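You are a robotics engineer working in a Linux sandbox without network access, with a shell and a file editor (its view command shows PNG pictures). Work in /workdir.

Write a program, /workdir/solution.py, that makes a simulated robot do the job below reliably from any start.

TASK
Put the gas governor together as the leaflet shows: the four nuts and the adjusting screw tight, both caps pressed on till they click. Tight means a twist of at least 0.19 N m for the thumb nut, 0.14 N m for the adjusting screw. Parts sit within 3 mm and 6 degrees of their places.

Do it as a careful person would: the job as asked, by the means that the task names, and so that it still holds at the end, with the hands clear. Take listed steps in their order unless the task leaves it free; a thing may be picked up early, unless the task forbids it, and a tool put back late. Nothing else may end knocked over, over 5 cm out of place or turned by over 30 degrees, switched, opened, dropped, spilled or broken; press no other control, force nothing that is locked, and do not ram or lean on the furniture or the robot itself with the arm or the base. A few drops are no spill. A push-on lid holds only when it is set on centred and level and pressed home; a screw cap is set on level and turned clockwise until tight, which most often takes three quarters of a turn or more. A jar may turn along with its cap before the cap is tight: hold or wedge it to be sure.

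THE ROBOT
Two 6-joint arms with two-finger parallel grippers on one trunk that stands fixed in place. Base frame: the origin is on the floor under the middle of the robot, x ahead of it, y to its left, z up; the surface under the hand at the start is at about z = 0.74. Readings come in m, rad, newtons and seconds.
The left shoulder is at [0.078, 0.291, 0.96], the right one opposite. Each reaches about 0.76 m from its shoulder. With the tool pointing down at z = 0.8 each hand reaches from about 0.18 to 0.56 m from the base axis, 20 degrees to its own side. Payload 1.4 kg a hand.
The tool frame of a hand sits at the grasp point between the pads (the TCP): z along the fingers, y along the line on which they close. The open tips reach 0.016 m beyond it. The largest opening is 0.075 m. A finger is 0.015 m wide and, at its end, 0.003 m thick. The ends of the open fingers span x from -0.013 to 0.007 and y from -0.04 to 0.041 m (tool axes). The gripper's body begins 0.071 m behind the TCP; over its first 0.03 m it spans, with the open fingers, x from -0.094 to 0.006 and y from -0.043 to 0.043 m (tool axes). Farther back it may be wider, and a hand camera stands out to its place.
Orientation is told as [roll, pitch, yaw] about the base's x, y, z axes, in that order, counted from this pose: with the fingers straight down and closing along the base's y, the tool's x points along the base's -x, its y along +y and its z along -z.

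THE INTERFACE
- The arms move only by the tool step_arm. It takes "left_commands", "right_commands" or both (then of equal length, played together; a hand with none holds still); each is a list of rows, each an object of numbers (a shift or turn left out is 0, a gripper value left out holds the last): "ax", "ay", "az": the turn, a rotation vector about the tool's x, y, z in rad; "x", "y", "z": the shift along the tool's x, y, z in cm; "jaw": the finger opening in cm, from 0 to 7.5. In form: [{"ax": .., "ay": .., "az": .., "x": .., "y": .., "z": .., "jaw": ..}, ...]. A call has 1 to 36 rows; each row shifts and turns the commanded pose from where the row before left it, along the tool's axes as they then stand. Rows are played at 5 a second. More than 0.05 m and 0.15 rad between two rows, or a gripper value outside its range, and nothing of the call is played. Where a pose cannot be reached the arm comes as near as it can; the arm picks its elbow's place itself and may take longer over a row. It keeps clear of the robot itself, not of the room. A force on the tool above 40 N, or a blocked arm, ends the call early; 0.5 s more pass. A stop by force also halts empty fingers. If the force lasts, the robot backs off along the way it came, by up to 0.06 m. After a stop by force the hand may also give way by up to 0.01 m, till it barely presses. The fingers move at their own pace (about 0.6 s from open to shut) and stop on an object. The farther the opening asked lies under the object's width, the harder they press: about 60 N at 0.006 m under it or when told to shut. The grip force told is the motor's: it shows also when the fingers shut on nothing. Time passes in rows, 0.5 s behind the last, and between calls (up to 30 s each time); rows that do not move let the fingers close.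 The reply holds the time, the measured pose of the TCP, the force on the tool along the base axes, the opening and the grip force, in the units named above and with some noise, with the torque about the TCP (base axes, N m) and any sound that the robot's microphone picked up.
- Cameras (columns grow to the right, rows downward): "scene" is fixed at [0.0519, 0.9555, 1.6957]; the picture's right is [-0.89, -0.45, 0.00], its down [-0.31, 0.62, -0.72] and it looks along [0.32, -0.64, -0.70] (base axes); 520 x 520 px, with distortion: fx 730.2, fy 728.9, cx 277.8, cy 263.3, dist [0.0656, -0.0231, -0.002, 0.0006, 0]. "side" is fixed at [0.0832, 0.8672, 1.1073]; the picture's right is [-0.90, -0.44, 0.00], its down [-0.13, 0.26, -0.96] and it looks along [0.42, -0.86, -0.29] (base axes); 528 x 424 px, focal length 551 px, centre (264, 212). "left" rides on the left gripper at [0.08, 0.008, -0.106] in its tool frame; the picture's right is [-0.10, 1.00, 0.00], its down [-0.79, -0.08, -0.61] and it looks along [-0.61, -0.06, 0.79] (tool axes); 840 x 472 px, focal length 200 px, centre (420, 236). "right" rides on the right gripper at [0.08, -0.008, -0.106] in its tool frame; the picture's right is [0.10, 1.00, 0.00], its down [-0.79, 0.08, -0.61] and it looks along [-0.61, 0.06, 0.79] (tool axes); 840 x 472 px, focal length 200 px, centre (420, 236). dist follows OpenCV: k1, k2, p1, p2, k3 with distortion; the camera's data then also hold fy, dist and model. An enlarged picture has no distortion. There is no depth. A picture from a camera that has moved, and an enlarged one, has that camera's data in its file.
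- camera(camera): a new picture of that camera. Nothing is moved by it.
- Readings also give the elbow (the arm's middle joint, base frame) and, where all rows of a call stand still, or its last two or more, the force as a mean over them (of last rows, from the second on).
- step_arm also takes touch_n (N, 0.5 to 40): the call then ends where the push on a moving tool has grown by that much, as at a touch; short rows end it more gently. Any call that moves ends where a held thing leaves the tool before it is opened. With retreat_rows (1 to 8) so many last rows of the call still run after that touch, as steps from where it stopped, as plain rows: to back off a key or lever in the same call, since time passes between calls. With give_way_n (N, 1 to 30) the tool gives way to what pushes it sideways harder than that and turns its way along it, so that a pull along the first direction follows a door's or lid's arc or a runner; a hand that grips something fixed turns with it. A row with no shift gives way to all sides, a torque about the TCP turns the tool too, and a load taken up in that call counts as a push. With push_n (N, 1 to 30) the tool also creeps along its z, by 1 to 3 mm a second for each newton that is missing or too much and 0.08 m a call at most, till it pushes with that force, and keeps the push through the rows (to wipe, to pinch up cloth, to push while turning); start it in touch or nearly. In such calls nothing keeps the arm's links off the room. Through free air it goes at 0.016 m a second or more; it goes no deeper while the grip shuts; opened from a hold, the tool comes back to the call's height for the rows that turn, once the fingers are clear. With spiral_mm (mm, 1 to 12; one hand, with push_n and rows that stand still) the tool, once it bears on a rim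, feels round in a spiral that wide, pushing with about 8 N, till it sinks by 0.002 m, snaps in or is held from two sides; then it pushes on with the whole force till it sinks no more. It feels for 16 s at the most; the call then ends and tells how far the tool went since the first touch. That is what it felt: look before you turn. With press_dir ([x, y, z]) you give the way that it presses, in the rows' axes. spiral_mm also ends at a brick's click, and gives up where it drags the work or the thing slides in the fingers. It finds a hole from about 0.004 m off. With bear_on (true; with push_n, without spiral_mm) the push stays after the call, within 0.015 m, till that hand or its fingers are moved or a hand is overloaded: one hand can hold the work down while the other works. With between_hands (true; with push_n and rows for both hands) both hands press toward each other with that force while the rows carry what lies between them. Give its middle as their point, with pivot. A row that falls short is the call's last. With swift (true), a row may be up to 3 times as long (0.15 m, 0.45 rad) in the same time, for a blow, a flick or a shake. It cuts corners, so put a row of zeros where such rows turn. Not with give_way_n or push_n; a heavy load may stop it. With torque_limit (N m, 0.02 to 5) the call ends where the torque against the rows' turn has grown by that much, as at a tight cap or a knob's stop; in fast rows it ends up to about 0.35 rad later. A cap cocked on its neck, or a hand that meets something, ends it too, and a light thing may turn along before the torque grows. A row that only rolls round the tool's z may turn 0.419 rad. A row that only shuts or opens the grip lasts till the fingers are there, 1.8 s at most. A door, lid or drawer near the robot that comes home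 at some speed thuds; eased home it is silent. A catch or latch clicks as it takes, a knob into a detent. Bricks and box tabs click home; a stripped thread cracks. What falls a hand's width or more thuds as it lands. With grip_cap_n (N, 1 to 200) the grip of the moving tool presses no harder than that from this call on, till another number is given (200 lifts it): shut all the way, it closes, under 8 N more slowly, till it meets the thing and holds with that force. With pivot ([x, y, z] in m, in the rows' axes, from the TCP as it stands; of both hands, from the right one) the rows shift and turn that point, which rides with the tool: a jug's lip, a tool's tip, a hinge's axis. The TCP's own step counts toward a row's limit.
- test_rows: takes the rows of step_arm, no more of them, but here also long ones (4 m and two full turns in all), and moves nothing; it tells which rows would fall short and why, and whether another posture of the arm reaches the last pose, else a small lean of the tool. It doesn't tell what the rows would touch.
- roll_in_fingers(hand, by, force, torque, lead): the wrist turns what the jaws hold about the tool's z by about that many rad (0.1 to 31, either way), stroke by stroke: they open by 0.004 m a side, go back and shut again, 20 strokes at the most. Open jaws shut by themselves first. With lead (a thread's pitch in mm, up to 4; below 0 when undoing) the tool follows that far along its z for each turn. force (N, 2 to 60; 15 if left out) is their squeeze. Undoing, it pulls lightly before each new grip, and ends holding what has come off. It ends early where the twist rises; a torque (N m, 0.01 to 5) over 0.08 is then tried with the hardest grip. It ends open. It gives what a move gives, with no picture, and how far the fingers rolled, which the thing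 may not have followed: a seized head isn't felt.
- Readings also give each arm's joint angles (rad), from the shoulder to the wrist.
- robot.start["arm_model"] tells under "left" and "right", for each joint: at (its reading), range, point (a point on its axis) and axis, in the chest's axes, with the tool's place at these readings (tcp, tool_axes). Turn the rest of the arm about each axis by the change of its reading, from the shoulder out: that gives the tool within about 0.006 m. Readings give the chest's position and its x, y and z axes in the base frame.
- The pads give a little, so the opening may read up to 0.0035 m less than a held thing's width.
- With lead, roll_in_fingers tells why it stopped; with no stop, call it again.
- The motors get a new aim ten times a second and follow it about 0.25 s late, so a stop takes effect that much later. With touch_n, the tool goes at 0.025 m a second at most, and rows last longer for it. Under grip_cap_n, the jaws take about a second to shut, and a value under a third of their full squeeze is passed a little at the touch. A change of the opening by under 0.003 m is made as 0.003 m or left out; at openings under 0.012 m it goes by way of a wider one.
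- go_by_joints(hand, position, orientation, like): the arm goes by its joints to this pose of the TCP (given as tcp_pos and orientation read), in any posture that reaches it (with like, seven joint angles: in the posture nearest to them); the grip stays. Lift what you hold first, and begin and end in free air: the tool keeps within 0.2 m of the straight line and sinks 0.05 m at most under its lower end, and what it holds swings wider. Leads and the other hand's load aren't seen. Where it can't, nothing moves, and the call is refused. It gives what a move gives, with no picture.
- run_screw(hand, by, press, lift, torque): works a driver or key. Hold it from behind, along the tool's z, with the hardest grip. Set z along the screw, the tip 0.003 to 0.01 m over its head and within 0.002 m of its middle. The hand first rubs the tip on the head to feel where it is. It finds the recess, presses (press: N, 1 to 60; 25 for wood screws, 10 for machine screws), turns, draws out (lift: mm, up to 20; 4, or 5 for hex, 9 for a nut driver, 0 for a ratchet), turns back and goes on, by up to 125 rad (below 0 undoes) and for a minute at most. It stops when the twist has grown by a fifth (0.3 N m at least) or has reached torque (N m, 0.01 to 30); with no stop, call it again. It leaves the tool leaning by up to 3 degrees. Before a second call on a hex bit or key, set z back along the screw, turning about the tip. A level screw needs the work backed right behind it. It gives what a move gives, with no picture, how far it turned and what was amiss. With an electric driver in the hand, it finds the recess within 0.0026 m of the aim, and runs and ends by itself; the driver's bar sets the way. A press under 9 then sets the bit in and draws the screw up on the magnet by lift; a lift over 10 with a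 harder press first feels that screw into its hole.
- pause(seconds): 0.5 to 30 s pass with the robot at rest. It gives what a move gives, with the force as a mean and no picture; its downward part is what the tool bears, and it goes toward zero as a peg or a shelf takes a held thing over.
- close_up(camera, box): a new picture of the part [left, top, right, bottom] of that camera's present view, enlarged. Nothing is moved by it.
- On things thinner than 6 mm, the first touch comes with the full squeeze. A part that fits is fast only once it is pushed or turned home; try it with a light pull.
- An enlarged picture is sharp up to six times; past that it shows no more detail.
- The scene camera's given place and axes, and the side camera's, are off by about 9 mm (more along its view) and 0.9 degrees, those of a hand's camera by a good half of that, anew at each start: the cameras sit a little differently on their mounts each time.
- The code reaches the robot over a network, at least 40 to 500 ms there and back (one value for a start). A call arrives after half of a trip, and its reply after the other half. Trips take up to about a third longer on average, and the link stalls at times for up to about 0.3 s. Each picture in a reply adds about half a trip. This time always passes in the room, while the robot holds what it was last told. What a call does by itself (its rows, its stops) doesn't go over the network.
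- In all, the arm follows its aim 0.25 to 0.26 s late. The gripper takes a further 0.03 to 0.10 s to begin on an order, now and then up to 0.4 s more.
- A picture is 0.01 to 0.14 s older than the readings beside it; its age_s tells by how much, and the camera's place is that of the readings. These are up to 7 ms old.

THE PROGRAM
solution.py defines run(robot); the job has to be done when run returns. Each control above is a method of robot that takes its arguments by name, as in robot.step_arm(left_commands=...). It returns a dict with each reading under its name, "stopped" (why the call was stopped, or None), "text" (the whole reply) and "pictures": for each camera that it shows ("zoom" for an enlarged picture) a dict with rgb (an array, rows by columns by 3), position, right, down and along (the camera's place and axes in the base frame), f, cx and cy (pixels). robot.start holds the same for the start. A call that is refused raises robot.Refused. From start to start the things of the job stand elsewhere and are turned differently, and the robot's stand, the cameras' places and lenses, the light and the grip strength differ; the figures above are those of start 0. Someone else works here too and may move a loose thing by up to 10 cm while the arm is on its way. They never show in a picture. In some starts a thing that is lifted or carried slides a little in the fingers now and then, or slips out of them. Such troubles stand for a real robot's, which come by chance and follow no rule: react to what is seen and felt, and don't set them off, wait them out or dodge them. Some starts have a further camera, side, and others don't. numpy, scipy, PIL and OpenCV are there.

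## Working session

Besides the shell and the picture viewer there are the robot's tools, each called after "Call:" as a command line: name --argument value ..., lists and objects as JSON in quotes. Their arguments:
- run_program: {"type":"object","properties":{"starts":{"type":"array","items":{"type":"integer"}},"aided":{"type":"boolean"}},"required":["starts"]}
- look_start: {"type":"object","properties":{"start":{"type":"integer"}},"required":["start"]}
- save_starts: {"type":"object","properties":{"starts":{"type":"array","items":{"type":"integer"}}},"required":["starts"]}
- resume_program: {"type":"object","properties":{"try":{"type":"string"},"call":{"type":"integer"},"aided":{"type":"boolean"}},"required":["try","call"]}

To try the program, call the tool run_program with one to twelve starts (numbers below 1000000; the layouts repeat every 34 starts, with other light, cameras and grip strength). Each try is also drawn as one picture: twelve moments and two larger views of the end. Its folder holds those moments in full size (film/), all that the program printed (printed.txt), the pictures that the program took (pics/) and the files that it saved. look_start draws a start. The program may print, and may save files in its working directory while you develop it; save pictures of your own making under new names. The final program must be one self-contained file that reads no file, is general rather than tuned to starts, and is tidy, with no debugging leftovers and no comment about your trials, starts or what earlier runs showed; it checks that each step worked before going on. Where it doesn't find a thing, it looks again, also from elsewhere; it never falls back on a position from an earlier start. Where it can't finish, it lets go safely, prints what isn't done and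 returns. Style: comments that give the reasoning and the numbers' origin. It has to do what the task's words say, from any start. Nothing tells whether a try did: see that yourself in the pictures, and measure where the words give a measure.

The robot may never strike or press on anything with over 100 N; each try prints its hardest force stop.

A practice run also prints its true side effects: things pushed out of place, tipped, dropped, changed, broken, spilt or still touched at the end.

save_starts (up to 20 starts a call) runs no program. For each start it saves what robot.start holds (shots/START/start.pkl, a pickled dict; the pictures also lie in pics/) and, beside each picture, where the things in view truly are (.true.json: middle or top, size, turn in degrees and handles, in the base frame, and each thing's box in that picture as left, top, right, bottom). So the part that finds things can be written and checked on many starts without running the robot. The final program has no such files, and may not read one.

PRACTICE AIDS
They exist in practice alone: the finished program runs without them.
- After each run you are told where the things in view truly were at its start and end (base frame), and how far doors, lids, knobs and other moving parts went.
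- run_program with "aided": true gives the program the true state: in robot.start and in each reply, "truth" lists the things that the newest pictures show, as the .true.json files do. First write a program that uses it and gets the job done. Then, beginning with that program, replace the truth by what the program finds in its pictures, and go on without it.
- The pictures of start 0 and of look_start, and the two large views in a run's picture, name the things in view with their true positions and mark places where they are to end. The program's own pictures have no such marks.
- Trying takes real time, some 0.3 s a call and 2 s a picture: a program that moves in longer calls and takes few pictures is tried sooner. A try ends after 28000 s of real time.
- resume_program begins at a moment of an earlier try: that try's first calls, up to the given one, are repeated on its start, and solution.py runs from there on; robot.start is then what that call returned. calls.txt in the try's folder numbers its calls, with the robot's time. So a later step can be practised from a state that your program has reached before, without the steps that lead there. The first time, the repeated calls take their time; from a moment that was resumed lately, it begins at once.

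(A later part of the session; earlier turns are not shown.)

```bash
cd /workdir && cat src/30_fitting* src/40_arm*
```

```text
# ---------------------------------------------------------------- fitting shapes to pictures

def camera_of(picture):
    return Pose(1000 * np.array(picture['position']), orthonormal([picture[k] for k in ('right', 'down', 'along')]).T)


class View:
    """A picture, with the camera's frame (x right, y down, z ahead) as well as it is known."""

    def __init__(self, picture, camera, blockers=()):
        self.rgb, self.camera, self.blockers = picture['rgb'], camera, list(blockers)
        self.f = picture['f']
        self.centre = np.array([picture['cx'], picture['cy']]) - 0.5
        self.size = np.array(self.rgb.shape[1::-1])
        self._smooth = None

    @property
    def smooth(self):
        """Lightly smoothed, with dark tones lifted, so that black parts show against black fingers."""
        if self._smooth is None:
            blurred = cv2.GaussianBlur(self.rgb.astype(np.float32), (0, 0), 0.9)
            self._smooth = 255 * ((blurred + 8) / 263) ** np.float32(0.7)
        return self._smooth

    @property
    def tones(self):
        """Per pixel, as logarithms that exposure leaves alone: green excess, red over blue, and brightness."""
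        r, g, b = np.log(cv2.GaussianBlur(self.rgb.astype(np.float32), (0, 0), 0.7) + 6).transpose(2, 0, 1)
        return np.dstack([g - (r + b) / 2, (r - b) / 2, (r + g + b) / 3])

    def project(self, points):
        seen = self.camera.inv() @ points
        return seen[..., :2] / np.maximum(seen[..., 2:], 1.0) * self.f + self.centre

    def covered(self, *clouds):
        """The pixels that the convex hulls of these sets of points cover."""
        mask = np.zeros(self.rgb.shape[:2], np.uint8)
        for points in clouds:
            cv2.fillConvexPoly(mask, cv2.convexHull(np.round(self.project(points)).astype(np.int32)), 1)
        return mask > 0

    def within(self, pixels, border=3):
        return np.all((pixels > border) & (pixels < self.size - 1 - border), -1)

    def scale(self, point):
        """Pixels per mm at a point."""
        return self.f / max((self.camera.inv() @ point)[2], 1.0)

    def unhidden(self, points, solids):
        """Walks along each line of sight where it passes a solid, to see if that is in the way."""
        rays = self.camera.t - points
        length = np.linalg.norm(rays, axis=1)[:, None]
        rays = rays / length
        clear = np.ones(len(points), bool)
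        for solid, pose in solids:
            centre = pose @ [0, 0, solid.height / 2]
            size = solid.size
            passing = ((centre - points) * rays).sum(1)[:, None]
            near = clear & (np.linalg.norm(points + passing * rays - centre, axis=1) < size)
            steps = np.c_[np.tile(np.arange(0.7, 8, 0.6), (near.sum(), 1)),
                          np.clip(passing[near] + np.arange(-size, size, 1.6), 0.7, length[near])]
            path = points[near, None] + rays[near, None] * steps[..., None]
            clear[near] = ~solid.contains(pose.inv() @ path).any(1)
        return clear

    def visible_edges(self, shape, pose, others=()):
        points, directions = shape.outline(pose.inv() @ self.camera.t)
        solids = ([(shape, pose)] if shape.solids else []) + list(others) + self.blockers
        keep = self.unhidden(pose @ points, solids)
        return points[keep], directions[keep]

    def edge_pixels(self, pose, points, directions):
        """The pixels of edge points, and the edges' normals there."""
        pixels = self.project(pose @ points)
        along = unit(self.project(pose @ (points + 0.05 * directions)) - pixels)
        return pixels, along[:, ::-1] * [1, -1]

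    def crossings(self, pixels, normals, reach):
        """Where the colour steps along each normal (px), and how surely each step is an edge (0 to 1)."""
        s = np.arange(-reach - 1, reach + 1.01, 0.5)
        line = pixels[:, None] + normals[:, None] * s[:, None]
        profile = 0
        for aside in (-2, -1, 0, 1, 2):
            spots = (line + aside * (normals[:, ::-1] * [1, -1])[:, None]).astype(np.float32)
            profile = profile + cv2.remap(self.smooth, spots[..., 0], spots[..., 1], cv2.INTER_CUBIC,
                                          borderMode=cv2.BORDER_REPLICATE) / 5
        slope = np.linalg.norm(profile[:, 2:] - profile[:, :-2], axis=2)
        before, here, after = slope[:, :-2], slope[:, 1:-1], slope[:, 2:]
        offsets = s[2:-2] + 0.25 * np.clip((before - after) / np.minimum(before - 2 * here + after, -1e-6), -1, 1)
        # The mat's grain gives slopes of up to 4 grey levels a pixel, real edges 8 and more.
        return offsets, np.where((here >= before) & (here >= after), here ** 2 / (here ** 2 + 6.0 ** 2), 0)


class Fit:
    def __init__(self, pose, support, shown, spread=None):
        self.pose = pose
        self.support = support  # how much of the outline that should show was found, 0 to 1
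        self.shown = shown  # number of edge points that should show
        self.spread = spread  # covariance of the pose: shifts and turns along its own axes


def edge_field(view, centre, half, shrink):
    """Edge directions round a pixel as doubled-angle vectors, so that a dot product compares them."""
    n = int(half / shrink)
    to_picture = np.array([[shrink, 0, centre[0] - n * shrink], [0, shrink, centre[1] - n * shrink]], float)
    source = view.smooth if shrink < 1.3 else cv2.GaussianBlur(view.smooth, (0, 0), 0.45 * shrink)
    patch = cv2.warpAffine(source, to_picture, (2 * n + 1, 2 * n + 1), borderMode=cv2.BORDER_REPLICATE,
                           flags=cv2.INTER_LINEAR | cv2.WARP_INVERSE_MAP)
    gx, gy = cv2.Sobel(patch, -1, 1, 0) / 8, cv2.Sobel(patch, -1, 0, 1) / 8
    energy = (gx * gx + gy * gy).sum(2) + (7.0 + 1.5 * shrink) ** 2
    field = np.dstack([(gx * gx - gy * gy).sum(2) / energy, (2 * gx * gy).sum(2) / energy])
    return cv2.GaussianBlur(field.astype(np.float32), (0, 0), 0.7), n


def search(view, shape, pose, reach, others=(), yaws=(0.0,), ranges=(1.0,), keep=1):
    """Slides the outline over the picture, by up to `reach` mm, turned by `yaws` and moved along the
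    line of sight by the factors `ranges`. Returns the best few poses."""
    middle = pose @ [0, 0, shape.height / 2]
    scale, centre = view.scale(middle), view.project(middle)
    shrink = max(1.0, scale * max(shape.radius, reach / 2, 18) / 45)
    slide = int(reach * scale / shrink) + 1
    field, n = edge_field(view, centre, 1.9 * shape.size * scale / min(ranges) + (slide + 2) * shrink, shrink)
    planes = np.ascontiguousarray(field.transpose(2, 0, 1))
    windows = np.lib.stride_tricks.sliding_window_view(planes, (2 * slide + 1,) * 2, (1, 2))
    found = []
    for yaw in yaws:
        turned = pose @ Pose(R=about_z(yaw))
        points, directions = view.visible_edges(shape, turned, others)
        stride = len(points) // 160 + 1
        for factor in ranges if len(points) > 10 else ():
            trial = turned.moved((middle - view.camera.t) * (factor - 1))
            pixels, normals = view.edge_pixels(trial, points[::stride], directions[::stride])
            cells = np.clip(np.round((pixels - centre) / shrink).astype(int) + n - slide, 0, 2 * (n - slide))
            score = np.zeros((2 * slide + 1,) * 2, np.float32)
            for (u, v), (a, b) in zip(cells, normals):
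                score += windows[0, v, u] * np.float32(a * a - b * b) + windows[1, v, u] * np.float32(2 * a * b)
            v, u = np.unravel_index(score.argmax(), score.shape)
            shift = view.camera.R @ np.array([u - slide, v - slide, 0]) * shrink * factor / scale
            found.append((score[v, u] / len(cells), trial.moved(shift)))
    return [pose for _, pose in sorted(found, key=lambda item: -item[0])[:keep]]


def refine(view, shape, pose, sigmas, others=(), prior=None, reach=2.0):
    """Pulls the outline onto the picture's edges within `reach` mm. `sigmas` tell how far the pose may
    be from `prior`: shifts and turns along its own axes, about the shape's middle."""
    middle = Pose([0, 0, shape.height / 2])
    prior = (prior or pose) @ middle
    stiffness = np.diag(1 / np.square(sigmas))
    scale = view.scale(pose @ middle.t)
    fine = max(0.6, 0.12 * scale)  # px: the meshes' facets stray about 0.1 mm from true circles
    start = max(reach * scale, 3.0)
    for span, widths in ((start, [start / 2, start / 3, start / 5]), (4 * fine, [2 * fine, 1.4 * fine, fine, fine])):
        points, directions = view.visible_edges(shape, pose, others)
        pixels, normals = view.edge_pixels(pose, points, directions)
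        keep = view.within(pixels)
        if keep.sum() < 12:
            return Fit(pose, 0.0, 0)
        points, pixels, normals = points[keep], pixels[keep], normals[keep]
        offsets, sureness = view.crossings(pixels, normals, span)
        rows = np.arange(len(points))
        for width in np.maximum(widths, fine):
            def across(p):
                return ((view.project(p @ points) - pixels) * normals).sum(1)

            def nudged(d):
                return pose @ middle @ Pose(d[:3], rotation(d[3:])) @ middle.inv()
            now = across(pose)
            misses = offsets - now[:, None]
            pull = sureness * np.exp(-0.5 * (misses / width) ** 2)
            best = pull.argmax(1)
            miss, pull = misses[rows, best], pull[rows, best]
            # Neighbouring points err alike, hence a doubt of 1.5 widths for each of them.
            weight = pull / (1.5 * width) ** 2
            slopes = np.array([(across(nudged(d)) - now) / 1e-4 for d in 1e-4 * np.eye(6)]).T
            astray = (pose @ middle).inv() @ prior
            information = slopes.T @ (slopes * weight[:, None]) + stiffness
            step = np.linalg.solve(information, slopes.T @ (weight * miss)
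                                   + stiffness @ np.r_[astray.t, rotvec(astray.R)])
            pose = nudged(step)
    return Fit(pose, float(pull.mean()), len(points), np.linalg.inv(information))


def locate(view, shape, pose, reach, sigmas, others=(), yaws=(0.0,), ranges=(1.0,), keep=2, level=False):
    """The best fit of a shape that is expected near `pose`, and at about that height if `level`."""
    fits = [Fit(pose, 0.0, 0)]
    for start in search(view, shape, pose, reach, others, yaws, ranges, keep):
        sight = start.t - view.camera.t
        prior = start.moved(sight * (pose.t[2] - start.t[2]) / sight[2]) if level else start
        fits.append(refine(view, shape, start, sigmas, others, prior, max(1.2, shape.radius / 25)))
    return max(fits, key=lambda fit: fit.support)


# ---------------------------------------------------------------- the arms
# Link lengths and joint ranges are those of robot.start['arm_model']. The angles used here are the
# same for both arms: bearing, shoulder, elbow, wrist pitch, wrist yaw and roll.

SHOULDER = (20.0, 960.0)  # out from the arm's upright axis, and height
UPPER_ARM, FOREARM, FOREARM_RISE, WRIST = 264.0, 252.2, 0.2402, 74.0
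HAND = np.array([44.0, 0.0, 166.3])  # from the wrist's centre to the TCP, in the tool frame
LOWEST = np.array([-1.6, -1.536, FOREARM_RISE + 0.3, -1.536, -1.536, -2.059])
HIGHEST = np.array([1.6, 2.059, 3.054, 1.536, 1.536, 2.059])
BEND = 0.55  # with the elbow straighter than this, a mm of reach takes so much angle that the arm hunts
USUAL = np.array([0.0, 0.5, 1.6, 1.0, 0.0, 0.0])


def forward(angles, base):
    bearing, shoulder, elbow, pitch, yaw, roll = angles
    slope, hang = shoulder + elbow - math.pi / 2 - FOREARM_RISE, shoulder + elbow + pitch - math.pi
    out = SHOULDER[0] + UPPER_ARM * math.sin(shoulder) + FOREARM * math.cos(slope) - WRIST * math.sin(hang)
    z = SHOULDER[1] + UPPER_ARM * math.cos(shoulder) - FOREARM * math.sin(slope) - WRIST * math.cos(hang)
    axes = about_z(bearing) @ rotation([0, hang, 0]) @ rotation([yaw, 0, 0]) @ pointing_down(roll)
    return Pose(axes @ HAND + [base[0] + out * math.cos(bearing), base[1] + out * math.sin(bearing), z], axes)


def inverse(pose, base):
    """The angles for a pose. Beyond reach the elbow comes out overstretched, below its range."""
    x, y, z = pose.t - pose.R @ HAND - [*base, 0]
    bearing = math.atan2(y, x)
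    axes = about_z(-bearing) @ pose.R
    hang = math.atan2(-axes[0, 2], -axes[2, 2])
    out, up = math.hypot(x, y) + WRIST * math.sin(hang) - SHOULDER[0], z + WRIST * math.cos(hang) - SHOULDER[1]
    cosine = (out ** 2 + up ** 2 - UPPER_ARM ** 2 - FOREARM ** 2) / (2 * UPPER_ARM * FOREARM)
    bend = math.acos(max(cosine, -1)) if cosine < 1 else 1 - cosine
    shoulder = math.atan2(out, up) - math.atan2(FOREARM * math.sin(bend), UPPER_ARM + FOREARM * math.cos(bend))
    elbow = bend + FOREARM_RISE
    return np.array([bearing, shoulder, elbow, hang + math.pi - shoulder - elbow,
                     math.asin(np.clip(axes[1, 2], -1, 1)), math.atan2(-axes[1, 0], axes[1, 1])])


class Link:
    """The robot and its latest reply."""

    def __init__(self, robot):
        self.robot, self.reply, self.rested = robot, robot.start, True
        self.heard = ''  # the sounds since this was last cleared

    def call(self, control, **arguments):
        try:
            self.reply = getattr(self.robot, control)(**arguments)
        except self.robot.Refused as refusal:
            raise Trouble(f'a move was refused ({refusal})') from refusal
        self.rested = control == 'pause'
        self.heard += ''.join(line for line in self.reply['text'].splitlines() if line.startswith('heard'))
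        return self.reply

    def rest(self):
        """Pictures are a little older than the readings, so the two agree only once the arms are still."""
        if not self.rested:
            self.call('pause', seconds=0.5)


class Arm:
    """One arm. `read` is the tool's frame by the motors, `pose` the same with what the camera has
    taught about their error. All moves are given in the corrected terms."""

    # The error has an offset and a gain for each joint, a shift, and a turn of the camera about the
    # TCP. These are their likely sizes: the task tells of 2 to 6 degrees, most of it in the wrist.
    DOUBT = np.r_[0.012, 0.015, 0.015, 0.05, 0.04, 0.07, [0.012] * 6, [12.0] * 3, [0.007] * 3]

    def __init__(self, link, name):
        self.link, self.name = link, name
        self.side = 1 if name == 'left' else -1
        self.base = np.array([60.0, 300.0 * self.side])
        picture = link.robot.start['pictures'][name]
        self.mount = self.read.inv() @ camera_of(picture)
        self.lens = {key: picture[key] for key in ('f', 'cx', 'cy')}
        self.error = np.zeros(len(self.DOUBT))
        self.grasp = None  # how the fingers hold a thing, if they do

    # readings

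    def reading(self, key):
        return np.array(self.link.reply[f'{self.name}_{key}'])

    @property
    def read(self):
        roll, pitch, yaw = self.reading('orientation')
        turn = about_z(yaw) @ rotation([0, pitch, 0]) @ rotation([roll, 0, 0])
        return Pose(1000 * self.reading('tcp_pos'), turn @ pointing_down(0))

    @property
    def opening(self):
        return 1000 * float(self.reading('opening'))

    @property
    def pose(self):
        return self.corrected(self.read, self.error)

    @property
    def held(self):
        return self.grasp and self.grasp.thing

    # kinematics

    def corrected(self, read, error):
        angles = inverse(read, self.base)
        true = forward(angles + error[:6] + error[6:12] * (angles - USUAL), self.base)
        return (true @ forward(angles, self.base).inv() @ read).moved(error[12:15])

    def camera(self, read, error):
        return self.corrected(read, error) @ Pose(R=rotation(error[15:])) @ self.mount

    def angles(self, pose):
        """What the motors read when the tool truly has this pose."""
        true = inverse(pose.moved(-self.error[12:15]), self.base)
        return USUAL + (true - USUAL - self.error[:6]) / (1 + self.error[6:12])

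    def as_read(self, pose):
        return forward(self.angles(pose), self.base)

    def margin(self, pose):
        """How far (rad) the joints stay from their limits; negative if the pose is out of reach."""
        angles = self.angles(pose)
        return min((angles - LOWEST).min(), (HIGHEST - angles).min())

    def bend(self, pose):
        return self.angles(pose)[2] - FOREARM_RISE

    def bearing(self, point):
        return math.atan2(point[1] - self.base[1], point[0] - self.base[0])

    def distance(self, point):
        return math.hypot(point[0] - self.base[0], point[1] - self.base[1])

    def drawn_in(self, pose):
        """The pose, brought as much nearer to the arm's base as it takes to reach it."""
        inward = 4 * unit([*(self.base - pose.t[:2]), 0])
        while self.distance(pose.t) > 280:
            angles = self.angles(pose)
            if angles[2] > LOWEST[2] + 0.04 and angles[3] < HIGHEST[3] - 0.035:
                break
            pose = pose.moved(inward)
        return pose

    # moves

    def play(self, steps, opening=None, origin=None, **options):
        """Runs through readings in turn, a row for each; a number among them is an opening for the jaws.
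        Rows add to the last command, so starting from the present reading makes up for any lag. Where
        the hand is held fast that would build up force, and the last command is given as `origin`."""
        rows, last = [], origin or self.read
        for step in steps:
            if isinstance(step, Pose):
                change, last = last.inv() @ step, step
                rows.append(dict(zip(('x', 'y', 'z', 'ax', 'ay', 'az'),
                                     map(float, [*change.t / 10, *rotvec(change.R)]))))
            else:
                rows.append({'jaw': float(step) / 10})
        if opening is not None:
            rows[0]['jaw'] = float(np.clip(opening, 0, 75)) / 10
        for first in range(0, len(rows), 36):
            reply = self.link.call('step_arm', **{f'{self.name}_commands': rows[first:first + 36]}, **options)
            if reply['stopped']:
                break
        return reply

    def line(self, pose, stride=30.0, **options):
        """Moves straight to a pose by at most `stride` mm a row. The tool turns as it would if the
        joints went evenly, which takes the roll the way round that its range allows."""
        start, first, last = self.read, inverse(self.read, self.base), self.angles(pose)
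        shift = forward(last, self.base).t - start.t
        # The three pitch joints turn the tool by their sum; a row may turn 0.15 rad.
        change = last - first
        turn = math.hypot(abs(change[0]) + abs(change[5]), abs(change[1:4].sum()) + abs(change[4]))
        n = max(1, math.ceil(max(np.linalg.norm(shift), max(turn, abs(change[2])) * 30 / 0.14) / stride))
        return self.play([Pose(start.t + shift * k / n, forward(first + change * k / n, self.base).R)
                          for k in range(1, n + 1)], **options)

    def settle(self, pose, within=0.5, **options):
        """The soft joints stop short by some mm, so the rest of the way is asked for again."""
        for _ in range(4):
            reply = self.line(pose, **options)
            miss = self.pose.inv() @ pose
            if reply['stopped'] or np.linalg.norm(miss.t) < within and np.linalg.norm(rotvec(miss.R)) < within / 60:
                break
        return reply

    def jaws(self, opening, **options):
        return self.play([opening], **options)

    # pictures

    def look(self, point=None, span=None):
        """A picture from the hand's camera: all of it, or enlarged to show `span` mm round a point."""
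        self.link.rest()
        camera = self.camera(self.read, self.error)
        if point is None:
            picture = self.link.robot.camera(camera=self.name)['pictures'][self.name]
        else:
            seen = camera.inv() @ point
            depth = max(seen[2], 30.0)
            middle = np.array([self.lens['cx'], self.lens['cy']])
            zoom = np.clip(middle[1] * depth / (self.lens['f'] * span), 1.1, 6.0)
            half = np.floor(middle / zoom)
            centre = np.round(np.clip(seen[:2] / depth * self.lens['f'] + middle, half, 2 * middle - half))
            box = [int(v) for v in (*(centre - half), *(centre + half))]
            picture = self.link.robot.close_up(camera=self.name, box=box)['pictures']['zoom']
        load = [(self.held.shape, self.pose @ self.grasp.grip)] if self.grasp else []
        return View(picture, camera, [(Gripper(self.opening), self.pose)] + load)

    def aimed(self, place, target, twist=0.0):
        """The tool's pose with its camera at `place` and a free view of `target`. The fingers begin 31
        degrees off the tool's z, so the tool leans until the target is at most 22 degrees off it."""
        sight = unit(target - place)
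        bearing = self.bearing(place)
        axes = pointing_down(bearing + np.clip(wrap(math.atan2(sight[1], sight[0]) + twist - bearing), -1.7, 1.7))
        axes = rotation(unit(np.cross(-UP, sight)) * max(0.0, math.acos(-sight[2]) - 0.38)) @ axes
        return Pose(place - axes @ self.mount.t, axes)

    def calibrate_mount(self):
        """The camera sits some 5 mm off its given place. The outline of the fingers tells where."""
        for opening in (50, 65, 35):
            self.jaws(opening)
            view = self.look(self.pose @ [0, 0, -5], 45)
            view.blockers = []
            fit = locate(view, Gripper(self.opening).outline(), self.pose, 16, [6, 6, 6, 0.01, 0.002, 0.01],
                         ranges=np.arange(0.91, 1.1, 0.015), keep=3)
            if fit.support > 0.6:
                self.mount = fit.pose.inv() @ view.camera
                return
        raise Trouble(f'the {self.name} camera does not show its fingers')

    def calibrate(self, sightings, landmark, fixed):
        """Fits the error to sightings (reading, pose in the camera's frame) of a thing that stands level
        on the bench. Its place is fitted too unless it is `fixed`, and is returned."""
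        def place(x):
            return landmark if fixed else standing(landmark.t[:2] + 100 * x[-3:-1], landmark.yaw + x[-1])

        def misses(x):
            # Whatever the joints' errors, the task puts the fingertips only some mm from their reading.
            usual = forward(USUAL, self.base)
            rows = [np.r_[x[:12], (self.corrected(usual, x[:-3] * self.DOUBT).t - usual.t) / 6, x[15:]]]
            for read, seen in sightings:
                miss = self.camera(read, x[:-3] * self.DOUBT).inv() @ place(x) @ seen.inv()
                rows.append(np.r_[miss.t / 0.9, rotvec(miss.R) / 0.003])  # the play of the joints
            return np.concatenate(rows)
        x = least_squares(misses, np.r_[self.error / self.DOUBT, 0, 0, 0], method='lm', ftol=1e-3).x
        self.error = x[:-3] * self.DOUBT
        return place(x), abs(misses(x)[len(x):]).reshape(-1, 6).max(1)
```

```bash
cd /workdir && cat src/50_bench* src/60_handling*
```

```text
# ---------------------------------------------------------------- what stands on the bench

class Thing:
    def __init__(self, name, pose=None):
        self.name, self.shape, self.pose = name, SHAPES[name], pose

    @property
    def posts(self):
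        posts = np.array(self.shape.posts, float)
        return np.insert(self.pose @ posts[:, [0, 1, 3]], 2, posts[:, 2], 1)


def clearance(points, things):
    """The least room that points have beside or above things; negative where they are in one."""
    if not things:
        return 1000.0
    posts = np.vstack([thing.posts for thing in things])
    low, high = points.min(0), points.max(0)
    posts = posts[np.all(abs(posts[:, :2] - (low + high)[:2] / 2) < (high - low)[:2] / 2 + posts[:, 2:3] + 40, 1)]
    points = points[points[:, 2] < posts[:, 3].max(initial=0) + 40]
    beside = np.hypot(points[:, :1] - posts[:, 0], points[:, 1:2] - posts[:, 1]) - posts[:, 2]
    return np.maximum(beside, points[:, 2:] - posts[:, 3]).min(initial=40.0)


def mat_tone(tones):
    """The mat's tone in a picture: it is the only green thing, with a green excess of 0.13 to 0.25."""
    green = (tones[..., 0] > 0.07) & (tones[..., 0] < 0.45) & (abs(tones[..., 1] + 0.03) < 0.25)
    return np.median(tones[green], 0) if green.any() else np.array([0.18, 0.0, 4.7])


def is_mat(tones, mat):
    """Grey things lack all of the mat's green excess, so the line is drawn half way. Shadows keep it."""
    off = tones - mat
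    return (np.hypot(off[..., 0], 0.6 * off[..., 1]) < 0.45 * mat[0]) & (off[..., 2] > -1.0) & (off[..., 2] < 0.5)


class Plan:
    """The bench from above. Seen from several sides, only a thing's own footprint never shows mat."""

    CELL = 2.0
    POINTS = np.moveaxis(np.mgrid[41:900:CELL, -759:760:CELL, TABLE:TABLE + 1], 0, -1)[:, :, 0]

    def __init__(self, views):
        seen, bare = np.zeros((2, *self.POINTS.shape[:2]))
        for view in views:
            pixels = view.project(self.POINTS).astype(np.float32)
            hand = view.covered(*[pose @ block for solid, pose in view.blockers for block in solid.blocks()])
            hand = cv2.dilate(hand.astype(np.uint8), np.ones((7, 7), np.uint8))
            offset = self.POINTS - view.camera.t
            steep = -offset[..., 2] / np.linalg.norm(offset, axis=2)
            shown = (view.within(pixels, 1) & (offset @ view.camera.R[:, 2] > 50) & (steep > 0.45)
                     & (cv2.remap(hand, pixels, None, cv2.INTER_NEAREST) == 0))
            tones = cv2.remap(view.tones, pixels, None, cv2.INTER_LINEAR)
            weight = shown * steep ** 5  # an error in the camera's angle tells most in a flat view
            seen += weight
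            bare += weight * is_mat(tones, mat_tone(tones[shown]))
        labels, _ = ndimage.label(bare > 0.4 * seen)
        mat = labels == np.bincount(labels.ravel(), labels.ravel() > 0).argmax()
        self.covered = self.opened(~mat, 3)

    @classmethod
    def depth(cls, mask):
        """How far each cell lies inside the mask."""
        return cls.CELL * cv2.distanceTransform(mask.astype(np.uint8), cv2.DIST_L2, cv2.DIST_MASK_PRECISE)

    @classmethod
    def opened(cls, mask, radius):
        """What a disc can sweep inside the mask."""
        return mask & (cls.depth(cls.depth(mask) <= radius) <= radius + cls.CELL)

    @classmethod
    def cells(cls, points):
        index = np.round((np.asarray(points)[..., :2] - cls.POINTS[0, 0, :2]) / cls.CELL).astype(int)
        return tuple(np.moveaxis(np.clip(index, 0, np.array(cls.POINTS.shape[:2]) - 1), -1, 0))

    @classmethod
    def under(cls, things, margin):
        mask = np.zeros(cls.POINTS.shape[:2], np.uint8)
        for x, y, radius, _ in (post for thing in things for post in thing.posts):
            cv2.circle(mask, tuple(int(i) for i in cls.cells([x, y]))[::-1], round((radius + margin) / cls.CELL), 1, -1)
        return mask > 0

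    def islands(self, known, radius, least):
        """Middles of the covered patches, other than `known` things, that are too narrow for a disc of
        this radius, measure `least` mm2 or more, and have mat round most of their rim."""
        left = self.opened(self.covered & ~self.under(known, 7), 3)
        labels, _ = ndimage.label(self.opened(left & ~self.opened(left, radius), 3))
        found = []
        for label, box in enumerate(ndimage.find_objects(labels), 1):
            box = tuple(slice(max(0, side.start - 4), side.stop + 4) for side in box)
            patch = labels[box] == label
            rim = ndimage.binary_dilation(patch, iterations=3) & ~ndimage.binary_dilation(patch)
            if patch.sum() * self.CELL ** 2 >= least and self.covered[box][rim].mean() < 0.35:
                found.append(self.POINTS[box][patch].mean(0))
        return found


class Bench:
    """The things that stand on the bench, and the room round them. One that has to be looked for has no pose."""

    def __init__(self):
        self.things = [Thing(name) for name in SHAPES for _ in range(4 if name == 'thumb nut' else 1)]
        self.body = self.things[0]  # mounted parts are added to its shape
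        self.on_mat = self.unblocked = np.full(Plan.POINTS.shape[:2], -np.inf)

    def chart(self, plan, bases):
        """Notes how far each cell is from the mat's bounds, and from what stands on it: leaflet, bins, strays."""
        known = plan.under(self.others(), 7)
        labels, _ = ndimage.label(plan.covered & ~plan.opened(plan.covered & ~known, 25))
        mat = ~plan.covered | known | np.isin(labels, np.setdiff1d(labels[known], 0))

        def hull(cells):
            corners = cv2.convexHull(np.array(cells, np.int32)[:, ::-1].copy())
            return cv2.fillConvexPoly(np.zeros(mat.shape, np.uint8), corners, 1) > 0
        # Between the bench's edge and the robot there is only air.
        air = hull(np.vstack([np.argwhere(mat), np.transpose(plan.cells(bases))])) & ~hull(np.argwhere(mat))
        blocked = plan.opened(~(mat | air), 6)
        self.on_mat = plan.depth(mat)
        self.unblocked = np.maximum(self.unblocked, plan.depth(~blocked) - plan.depth(blocked))  # furniture stays put

    def room(self, points):
        """The least room to the furniture. The bins are 120 mm high; the leaflet is higher but leans back."""
        return (self.unblocked[Plan.cells(points)] + 0.45 * np.maximum(points[:, 2] - TABLE - 130, 0)).min()

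    def vacated(self, plan):
        """Things at whose places the plan shows bare mat; far from the camera, it may be 10 mm off."""
        return [thing for thing in self.others() if plan.covered[plan.under([thing], 10)].mean() < 0.05]

    def others(self, *things):
        return [thing for thing in self.things if thing.pose and thing not in things]

    def missing(self):
        return [thing for thing in self.things if not thing.pose]

    def ceiling(self):
        """A height that clears all things by 16 mm."""
        return 16 + max((thing.pose.t[2] if thing.pose else TABLE) + thing.shape.height for thing in self.things)


# ---------------------------------------------------------------- picking up and setting down

class Lost(Trouble):
    """A thing is not where it was thought to be. Its pose is dropped, so that it is looked for."""

    def __init__(self, thing, how='is not where it was'):
        super().__init__(f'the {thing.name} {how}')
        thing.pose = None


# For each part: its width where it is gripped, the height of the fingertips over its foot, and the
# squeeze (N). The tips stay just above any shoulder, and high enough to clear the governor.
HOLDS = {
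    'body': (33.8, 27.0, 200), 'filter ring': (36.0, 19.0, 30), 'valve spindle': (8.0, 35.5, 40),
    'diaphragm': (26.8, 5.0, 3), 'spring': (24.0, 22.0, 25), 'spring button': (26.0, 5.5, 25),
    'cover': (36.0, 36.0, 200), 'thumb nut': (24.0, 4.0, 30), 'adjusting screw': (24.0, 13.5, 30),
    'dust cap': (43.0, 11.0, 25), 'test point cap': (15.0, 7.0, 25),
}
RUBBER = 'diaphragm'  # the whole of it narrows in a grip, by about 1 mm for each newton
BEAM = 172.0  # the beam that carries the arms ends just short of this x
TILTS = np.radians([0, 12, 22, 30, 37, 43, 48])  # beyond the last one the camera meets the bench


class Grasp:
    """A way to hold a thing; `grip` is the thing's pose in the tool frame. The body is wider than the jaws
    open, so it is taken by the wall between its bore and a side, or the end of a port."""

    def __init__(self, arm, thing, heading, tilt, side=0):
        self.arm, self.thing, self.tilt = arm, thing, tilt
        self.width, tip, self.squeeze = HOLDS[thing.name]
        self.rise = thing.shape.height - tip + 14
        # The part's axis crosses the pads 5 mm behind their tips, whose lower corner is at `tip`.
        spot = thing.pose @ [0, 0, tip + 5 * math.cos(tilt) + 6 * math.sin(tilt)]
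        if side:
            # The inner finger's edges meet the bore 16.2 mm from its axis, if their middle is abreast of it.
            self.width += 23.9 * math.sin(heading - thing.pose.yaw) ** 2
            spot += about_z(heading) @ [8 * tilt - 4.5, side * (16.2 + self.width / 2), 0]
        axes = pointing_down(heading, tilt)
        self.grip = Pose(spot - axes @ [0, 0, Gripper.TIP - 5], axes).inv() @ thing.pose
        self.opening = self.width + 12
        self.room = self.score = None

    def pose(self, place=None):
        """The tool's pose with the thing at a place, or else where it stands."""
        return (place or self.thing.pose) @ self.grip.inv()


class Handler:
    def __init__(self, robot):
        self.link = Link(robot)
        self.arms = [Arm(self.link, 'left'), Arm(self.link, 'right')]
        self.bench = Bench()
        self.reserved = []
        self.active = None  # the arm that is out over the bench

    # moving about

    def move(self, arm, pose, **options):
        if arm.held is self.bench.body:
            options.setdefault('stride', 12)  # it is near the arm's payload
        for _ in range(3):
            stopped = arm.line(pose, **options)['stopped']
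            if not stopped:
                return
            self.feel(arm)
            if 'left the tool' not in stopped:  # a light grip may lose touch for a moment and yet hold
                break
        raise Trouble(f'the {arm.name} arm was stopped on its way')

    def feel(self, arm):
        """Checks by the jaws' opening that a held thing is still between them."""
        self.link.rest()
        grasp = arm.grasp
        if grasp and not -3 < grasp.width - arm.opening < max(3.5, 0.35 * grasp.width):
            arm.grasp = None
            self.bench.things.append(grasp.thing)
            raise Lost(grasp.thing, 'is not in the fingers')

    def above(self, arm, pose):
        """The pose lifted until the fingers and their load clear everything on the bench."""
        lowest = (pose @ [0, 0, Gripper.TIP])[2] - 5
        if arm.grasp:
            load = pose @ arm.grasp.grip
            lowest = min(lowest, load.t[2] - arm.held.shape.radius * math.sin(load.lean))
        return arm.drawn_in(pose.raised(max(0.0, self.bench.ceiling() - lowest)))

    def travel(self, arm, goal, opening=None):
        """Goes up, across and down, after getting the other arm out of the way. Empty jaws open meanwhile."""
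        if self.active not in (None, arm):
            self.park(self.active)
        self.active, opening = arm, None if arm.grasp else opening
        for leg, pose in enumerate([self.above(arm, arm.pose), self.above(arm, goal), goal]):
            step = arm.pose.inv() @ pose
            if np.linalg.norm(step.t) > 4 or np.linalg.norm(rotvec(step.R)) > 0.03:
                self.move(arm, pose, opening=opening if leg else None)
        if opening is not None and abs(arm.opening - opening) > 2:
            arm.jaws(opening)

    def park(self, arm):
        self.active = None
        self.travel(arm, self.above(arm, Pose([250, 430 * arm.side, 950], pointing_down(0.6 * arm.side))))
        self.active = None

    def room(self, arm, pose, opening, rise, things, bend=BEND):
        """The least room that the hand has at a pose and on its way there from above; negative if
        a joint comes within 2 degrees of its limit, or the elbow is bent by less than `bend`."""
        hover = pose.raised(rise)
        if min(arm.margin(pose), arm.margin(hover)) < 0.035 or min(arm.bend(pose), arm.bend(hover)) < bend:
            return -100.0
        hull = Gripper(opening).hull()
        points, top = pose @ hull, self.above(arm, hover)
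        path = np.vstack([points, hover.moved((top.t - hover.t) / 2) @ hull, hover @ hull])
        camera = points[hull[:, 0] > 40]
        return min(clearance(path, things), camera[:, 2].min() - TABLE, points[:, 0].min() - BEAM,
                   self.bench.room(points))

    def grasps(self, thing, arms, tilts, things, bend=BEND):
        """All ways to take a thing that leave the hand 3 mm of room, the best first."""
        found = []
        for arm in arms:
            bearing = arm.bearing(thing.pose.t)
            ways = [(bearing + turn, 0) for turn in np.radians(np.arange(-105, 106, 15))]
            if thing.name == 'body':
                ways = [(thing.pose.yaw + k * math.pi / 2, side) for k in range(4) for side in (1, -1)]
            for heading, side in ways:
                for tilt in tilts if arm.distance(thing.pose.t) < 740 else ():
                    grasp = Grasp(arm, thing, heading, tilt, side)
                    pose = grasp.pose()
                    grasp.room = self.room(arm, pose, grasp.opening, grasp.rise, things, bend)
                    if grasp.room > 3:
                        grasp.score = (min(grasp.room, 14) + 40 * min(arm.margin(pose), 0.12)
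                                       + 25 * min(arm.bend(pose), 0.8) - 12 * tilt - 1.5 * abs(wrap(heading - bearing)))
                        if thing.name == RUBBER:  # narrowed along a side, it still spans the studs
                            grasp.score -= 12 * abs(wrap(heading - thing.pose.yaw, math.pi / 2))
                        found.append(grasp)
        return sorted(found, key=lambda grasp: -grasp.score)

    # seeing; a right fit finds half of an outline or more, a wrong one under a third

    def observe(self, arm, thing, reach=20.0):
        """Measures a standing thing afresh, and returns how far it was off. Its height is left free, as
        the arm is a few mm off in that too. A poor fit is followed by a wider search."""
        shape, fits = thing.shape, []
        others = [(other.shape, other.pose) for other in self.bench.others(thing)]
        for reach, turn in ((reach, 0.05), (32, 0.4)):
            view = arm.look(thing.pose @ [0, 0, shape.height / 2], shape.size + reach / 2)
            fits.append(locate(view, shape, thing.pose, reach, [5, 5, 2, 0.006, 0.006, shape.yaw_doubt], others,
                               yaws=shape.yaws(turn), ranges=(0.975, 1, 1.025), level=True))
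            log('observe', thing.name, fits[-1], fits[-1].pose.t - thing.pose.t, view, [(shape, fits[-1].pose, others)])  #DBG
            if fits[-1].support > 0.43:
                break
        fit, before = max(fits, key=lambda fit: fit.support), thing.pose
        if fit.support < 0.35:
            raise Lost(thing)
        thing.pose = Pose(fit.pose.t, about_z(fit.pose.yaw - before.yaw) @ before.R)
        return np.linalg.norm(thing.pose.t - before.t)

    def glance(self, arm):
        """Before the hand goes down: a thing nearby that has left its place may now be in the way."""
        for thing in self.bench.vacated(Plan([arm.look()])):
            if np.linalg.norm(thing.pose.t[:2] - arm.pose.t[:2]) < 200:
                raise Lost(thing)

    def inspect(self, arm):
        """Measures how the held thing lies in the fingers, and returns whether it showed there. It may
        have slid along the pads, or swung round the line on which they close."""
        self.feel(arm)
        grasp, shape = arm.grasp, arm.held.shape
        if arm.held.name == RUBBER:
            shape = shape.squashed(unit(grasp.grip.R[1] * [1, 1, 0]), min(1.0, (arm.opening + 0.2) / grasp.width))
        expected, pads = arm.pose @ grasp.grip, arm.pose @ Pose([0, 0, Gripper.TIP - 5])
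        view = arm.look(expected @ [0, 0, shape.height / 2], shape.size + 5)
        view.blockers.pop()
        sigmas = [1.5, 1.5, 1.0, 0.03, 0.03, shape.yaw_doubt]
        fit = locate(view, shape, expected, 3, sigmas, yaws=shape.yaws(0.05))
        fit = refine(view, shape, fit.pose, sigmas, prior=expected, reach=1.0)
        if fit.support < 0.55:
            others = [locate(view, shape, pads @ Pose(R=rotation([0, swing, 0])) @ pads.inv() @ expected, 10,
                             [3, 3, 3, 0.08, 0.08, shape.yaw_doubt], yaws=shape.yaws(0.1),
                             ranges=(0.95, 0.975, 1, 1.025, 1.05), keep=1) for swing in np.arange(-4, 5) * 0.09]
            # The best of many tries always gains a little, so it has to gain more than that.
            fit = max([fit] + others, key=lambda other: other.support + 0.1 * (other is fit))
        seen = arm.pose.inv() @ fit.pose
        log('inspect', arm.held.name, fit, np.r_[seen.t - grasp.grip.t, np.degrees(rotvec(seen.R @ grasp.grip.R.T))], view, [(shape, fit.pose)])  #DBG
        if fit.support > 0.35:
            grasp.grip = seen
        return fit.support > 0.35

    # taking and leaving

    def lower(self, arm, pose, force, stride=1.5):
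        """Sinks slowly toward a pose until something bears `force`. Returns how far above it the tool ends.
        The joints' friction can pass for a touch, so one counts only if the next try gets no farther."""
        for _ in range(6):
            before = arm.pose.t[2]
            stopped = arm.line(pose, stride=stride, touch_n=force)['stopped']
            rd(arm, 'lower')  #DBG
            if arm.pose.t[2] < pose.t[2] + 1 or arm.pose.t[2] > before - (0.8 if stopped else 0.1):
                break
        return arm.pose.t[2] - pose.t[2]

    def pick(self, grasp):
        arm, thing = grasp.arm, grasp.thing
        self.travel(arm, self.above(arm, grasp.pose().raised(grasp.rise)), grasp.opening)
        self.glance(arm)
        self.move(arm, grasp.pose().raised(grasp.rise))
        if self.observe(arm, thing) > 12:
            raise Trouble(f'the {thing.name} has moved')
        arm.settle(grasp.pose().raised(grasp.rise - 8), 0.8)
        if self.observe(arm, thing, 6) > 5:
            raise Trouble(f'the {thing.name} has moved')
        if self.lower(arm, grasp.pose(), 8, stride=4) > 3:
            self.move(arm, arm.pose.raised(grasp.rise))
            raise Lost(thing, 'or something near it stopped the fingers')
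        arm.settle(grasp.pose(), 0.8, stride=4, touch_n=10)
        arm.jaws(0, grip_cap_n=grasp.squeeze)
        rd(arm, 'shut')  #DBG
        arm.grasp, grasp.grip = grasp, arm.pose.inv() @ thing.pose
        self.bench.things.remove(thing)
        self.move(arm, arm.pose.raised(12), stride=4)
        self.inspect(arm)

    def release(self, arm, gap=4.0):
        """Opens a little and draws the fingers straight up, clear of the thing."""
        grasp, arm.grasp = arm.grasp, None
        arm.jaws(max(grasp.width + 2 * gap, 15))
        self.move(arm, arm.drawn_in(arm.pose.raised(grasp.rise)), stride=8)

    def set_down(self, arm, place):
        grasp, thing = arm.grasp, arm.held
        self.travel(arm, self.above(arm, grasp.pose(place)))
        self.glance(arm)
        self.inspect(arm)
        self.move(arm, grasp.pose(place).raised(14))
        arm.settle(grasp.pose(place).raised(8), 1.5)
        self.lower(arm, grasp.pose(place).raised(-12), 9 if thing is self.bench.body else 4)
        load = arm.pose @ grasp.grip
        thing.pose = standing(load.t, load.yaw)
        self.bench.things.append(thing)
        self.release(arm)
        self.observe(arm, thing)

    @contextmanager
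    def keeping_free(self, stand_in):
        """Meanwhile nothing is set down where this thing would stand."""
        self.reserved.append(stand_in)
        try:
            yield
        finally:
            self.reserved.pop()

    def free_place(self, grasp, takers, strict):
        """Where a thing, held in this way, can be set down: best, or if `strict` only, where one of
        `takers` gets it from above, some 350 mm from its base. None if there is no place."""
        arm, thing = grasp.arm, grasp.thing
        things = self.bench.others(thing) + self.reserved
        posts = np.vstack([other.posts for other in things] + [np.zeros(4)])
        spots = np.mgrid[245:640:15, -560:560:15].reshape(2, -1).T.astype(float)
        free = (np.linalg.norm(spots[:, None] - posts[:, :2], axis=2) - posts[:, 2]).min(1)
        free = np.minimum(free, self.bench.on_mat[Plan.cells(spots)]) - thing.shape.radius
        reach = np.min([abs(np.linalg.norm(spots - taker.base, axis=1) - 355) for taker in takers], 0)
        stretch = np.linalg.norm(spots - arm.base, axis=1) - 450
        cost = (4 * np.maximum(45 - free, 0) + 3 * np.maximum(reach - 70, 0) + 3 * np.maximum(stretch, 0)
                + 0.2 * np.linalg.norm(spots - thing.pose.t[:2], axis=1))
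        good = (free > 16) & (stretch < 170) & (reach < (125 if strict else 250))
        for spot in spots[good][np.argsort(cost[good])][:250]:
            for turn in (0, 0.4, -0.4, 0.8, -0.8, 1.3, -1.3):
                place = standing(spot, arm.bearing(spot) + turn - heading_of(grasp.grip.inv()))
                if self.room(arm, grasp.pose(place), grasp.width + 8, grasp.rise, things) > 7:
                    # The place is only known to some mm, so the taker needs room to spare.
                    if not strict or any(way.room > 8 for way in
                                         self.grasps(Thing(thing.name, place), takers, TILTS[:1], things, BEND + 0.15)):
                        return place
                    break
        return None

    def shift(self, thing, takers, strict):
        """Brings a thing to a free place, with the hand tilted if need be. Returns whether there was a way."""
        grasps = self.grasps(thing, self.arms, TILTS, self.bench.others(thing), 0.0)
        for grasp in sorted({(grasp.arm, grasp.tilt): grasp for grasp in reversed(grasps)}.values(),
                            key=lambda grasp: -grasp.score):
            place = self.free_place(grasp, takers, strict)
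            if place:
                say('shift', thing.name, thing.pose.t[:2], place.t[:2], grasp.arm.name, round(math.degrees(grasp.tilt)))  #DBG
                self.pick(grasp)
                self.set_down(grasp.arm, place)
                return True
        return False

    def free(self, thing):
        """Moves a neighbour that keeps the hands from a thing. Returns whether there was one."""
        near = [other for other in self.bench.others(thing, self.bench.body)
                if np.linalg.norm(other.pose.t - thing.pose.t) < 160 + other.shape.radius]
        with self.keeping_free(Thing('cover', thing.pose)):
            return any(self.grasps(thing, self.arms, TILTS, self.bench.others(thing, other), 0.0)
                       and self.shift(other, self.arms, False) for other in near)

    def fetch(self, thing, takers):
        """Returns the one of `takers` that then holds the thing from straight above. A part that is
        stuck on the governor is first stood on the bench, where it comes to lie level."""
        for _ in range(4):
            grasps = self.grasps(thing, takers, TILTS[:1], self.bench.others(thing))
            if grasps and thing.pose.t[2] < TABLE + 20:
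                self.pick(grasps[0])
                return grasps[0].arm
            if not (self.shift(thing, takers, True) or self.shift(thing, takers, False) or self.free(thing)):
                break
        raise Trouble(f'the {thing.name} could not be brought within reach')

    def empty_hands(self):
        for arm in self.arms:
            if arm.grasp:
                self.set_down(arm, self.free_place(arm.grasp, [arm], False) or arm.held.pose)
```

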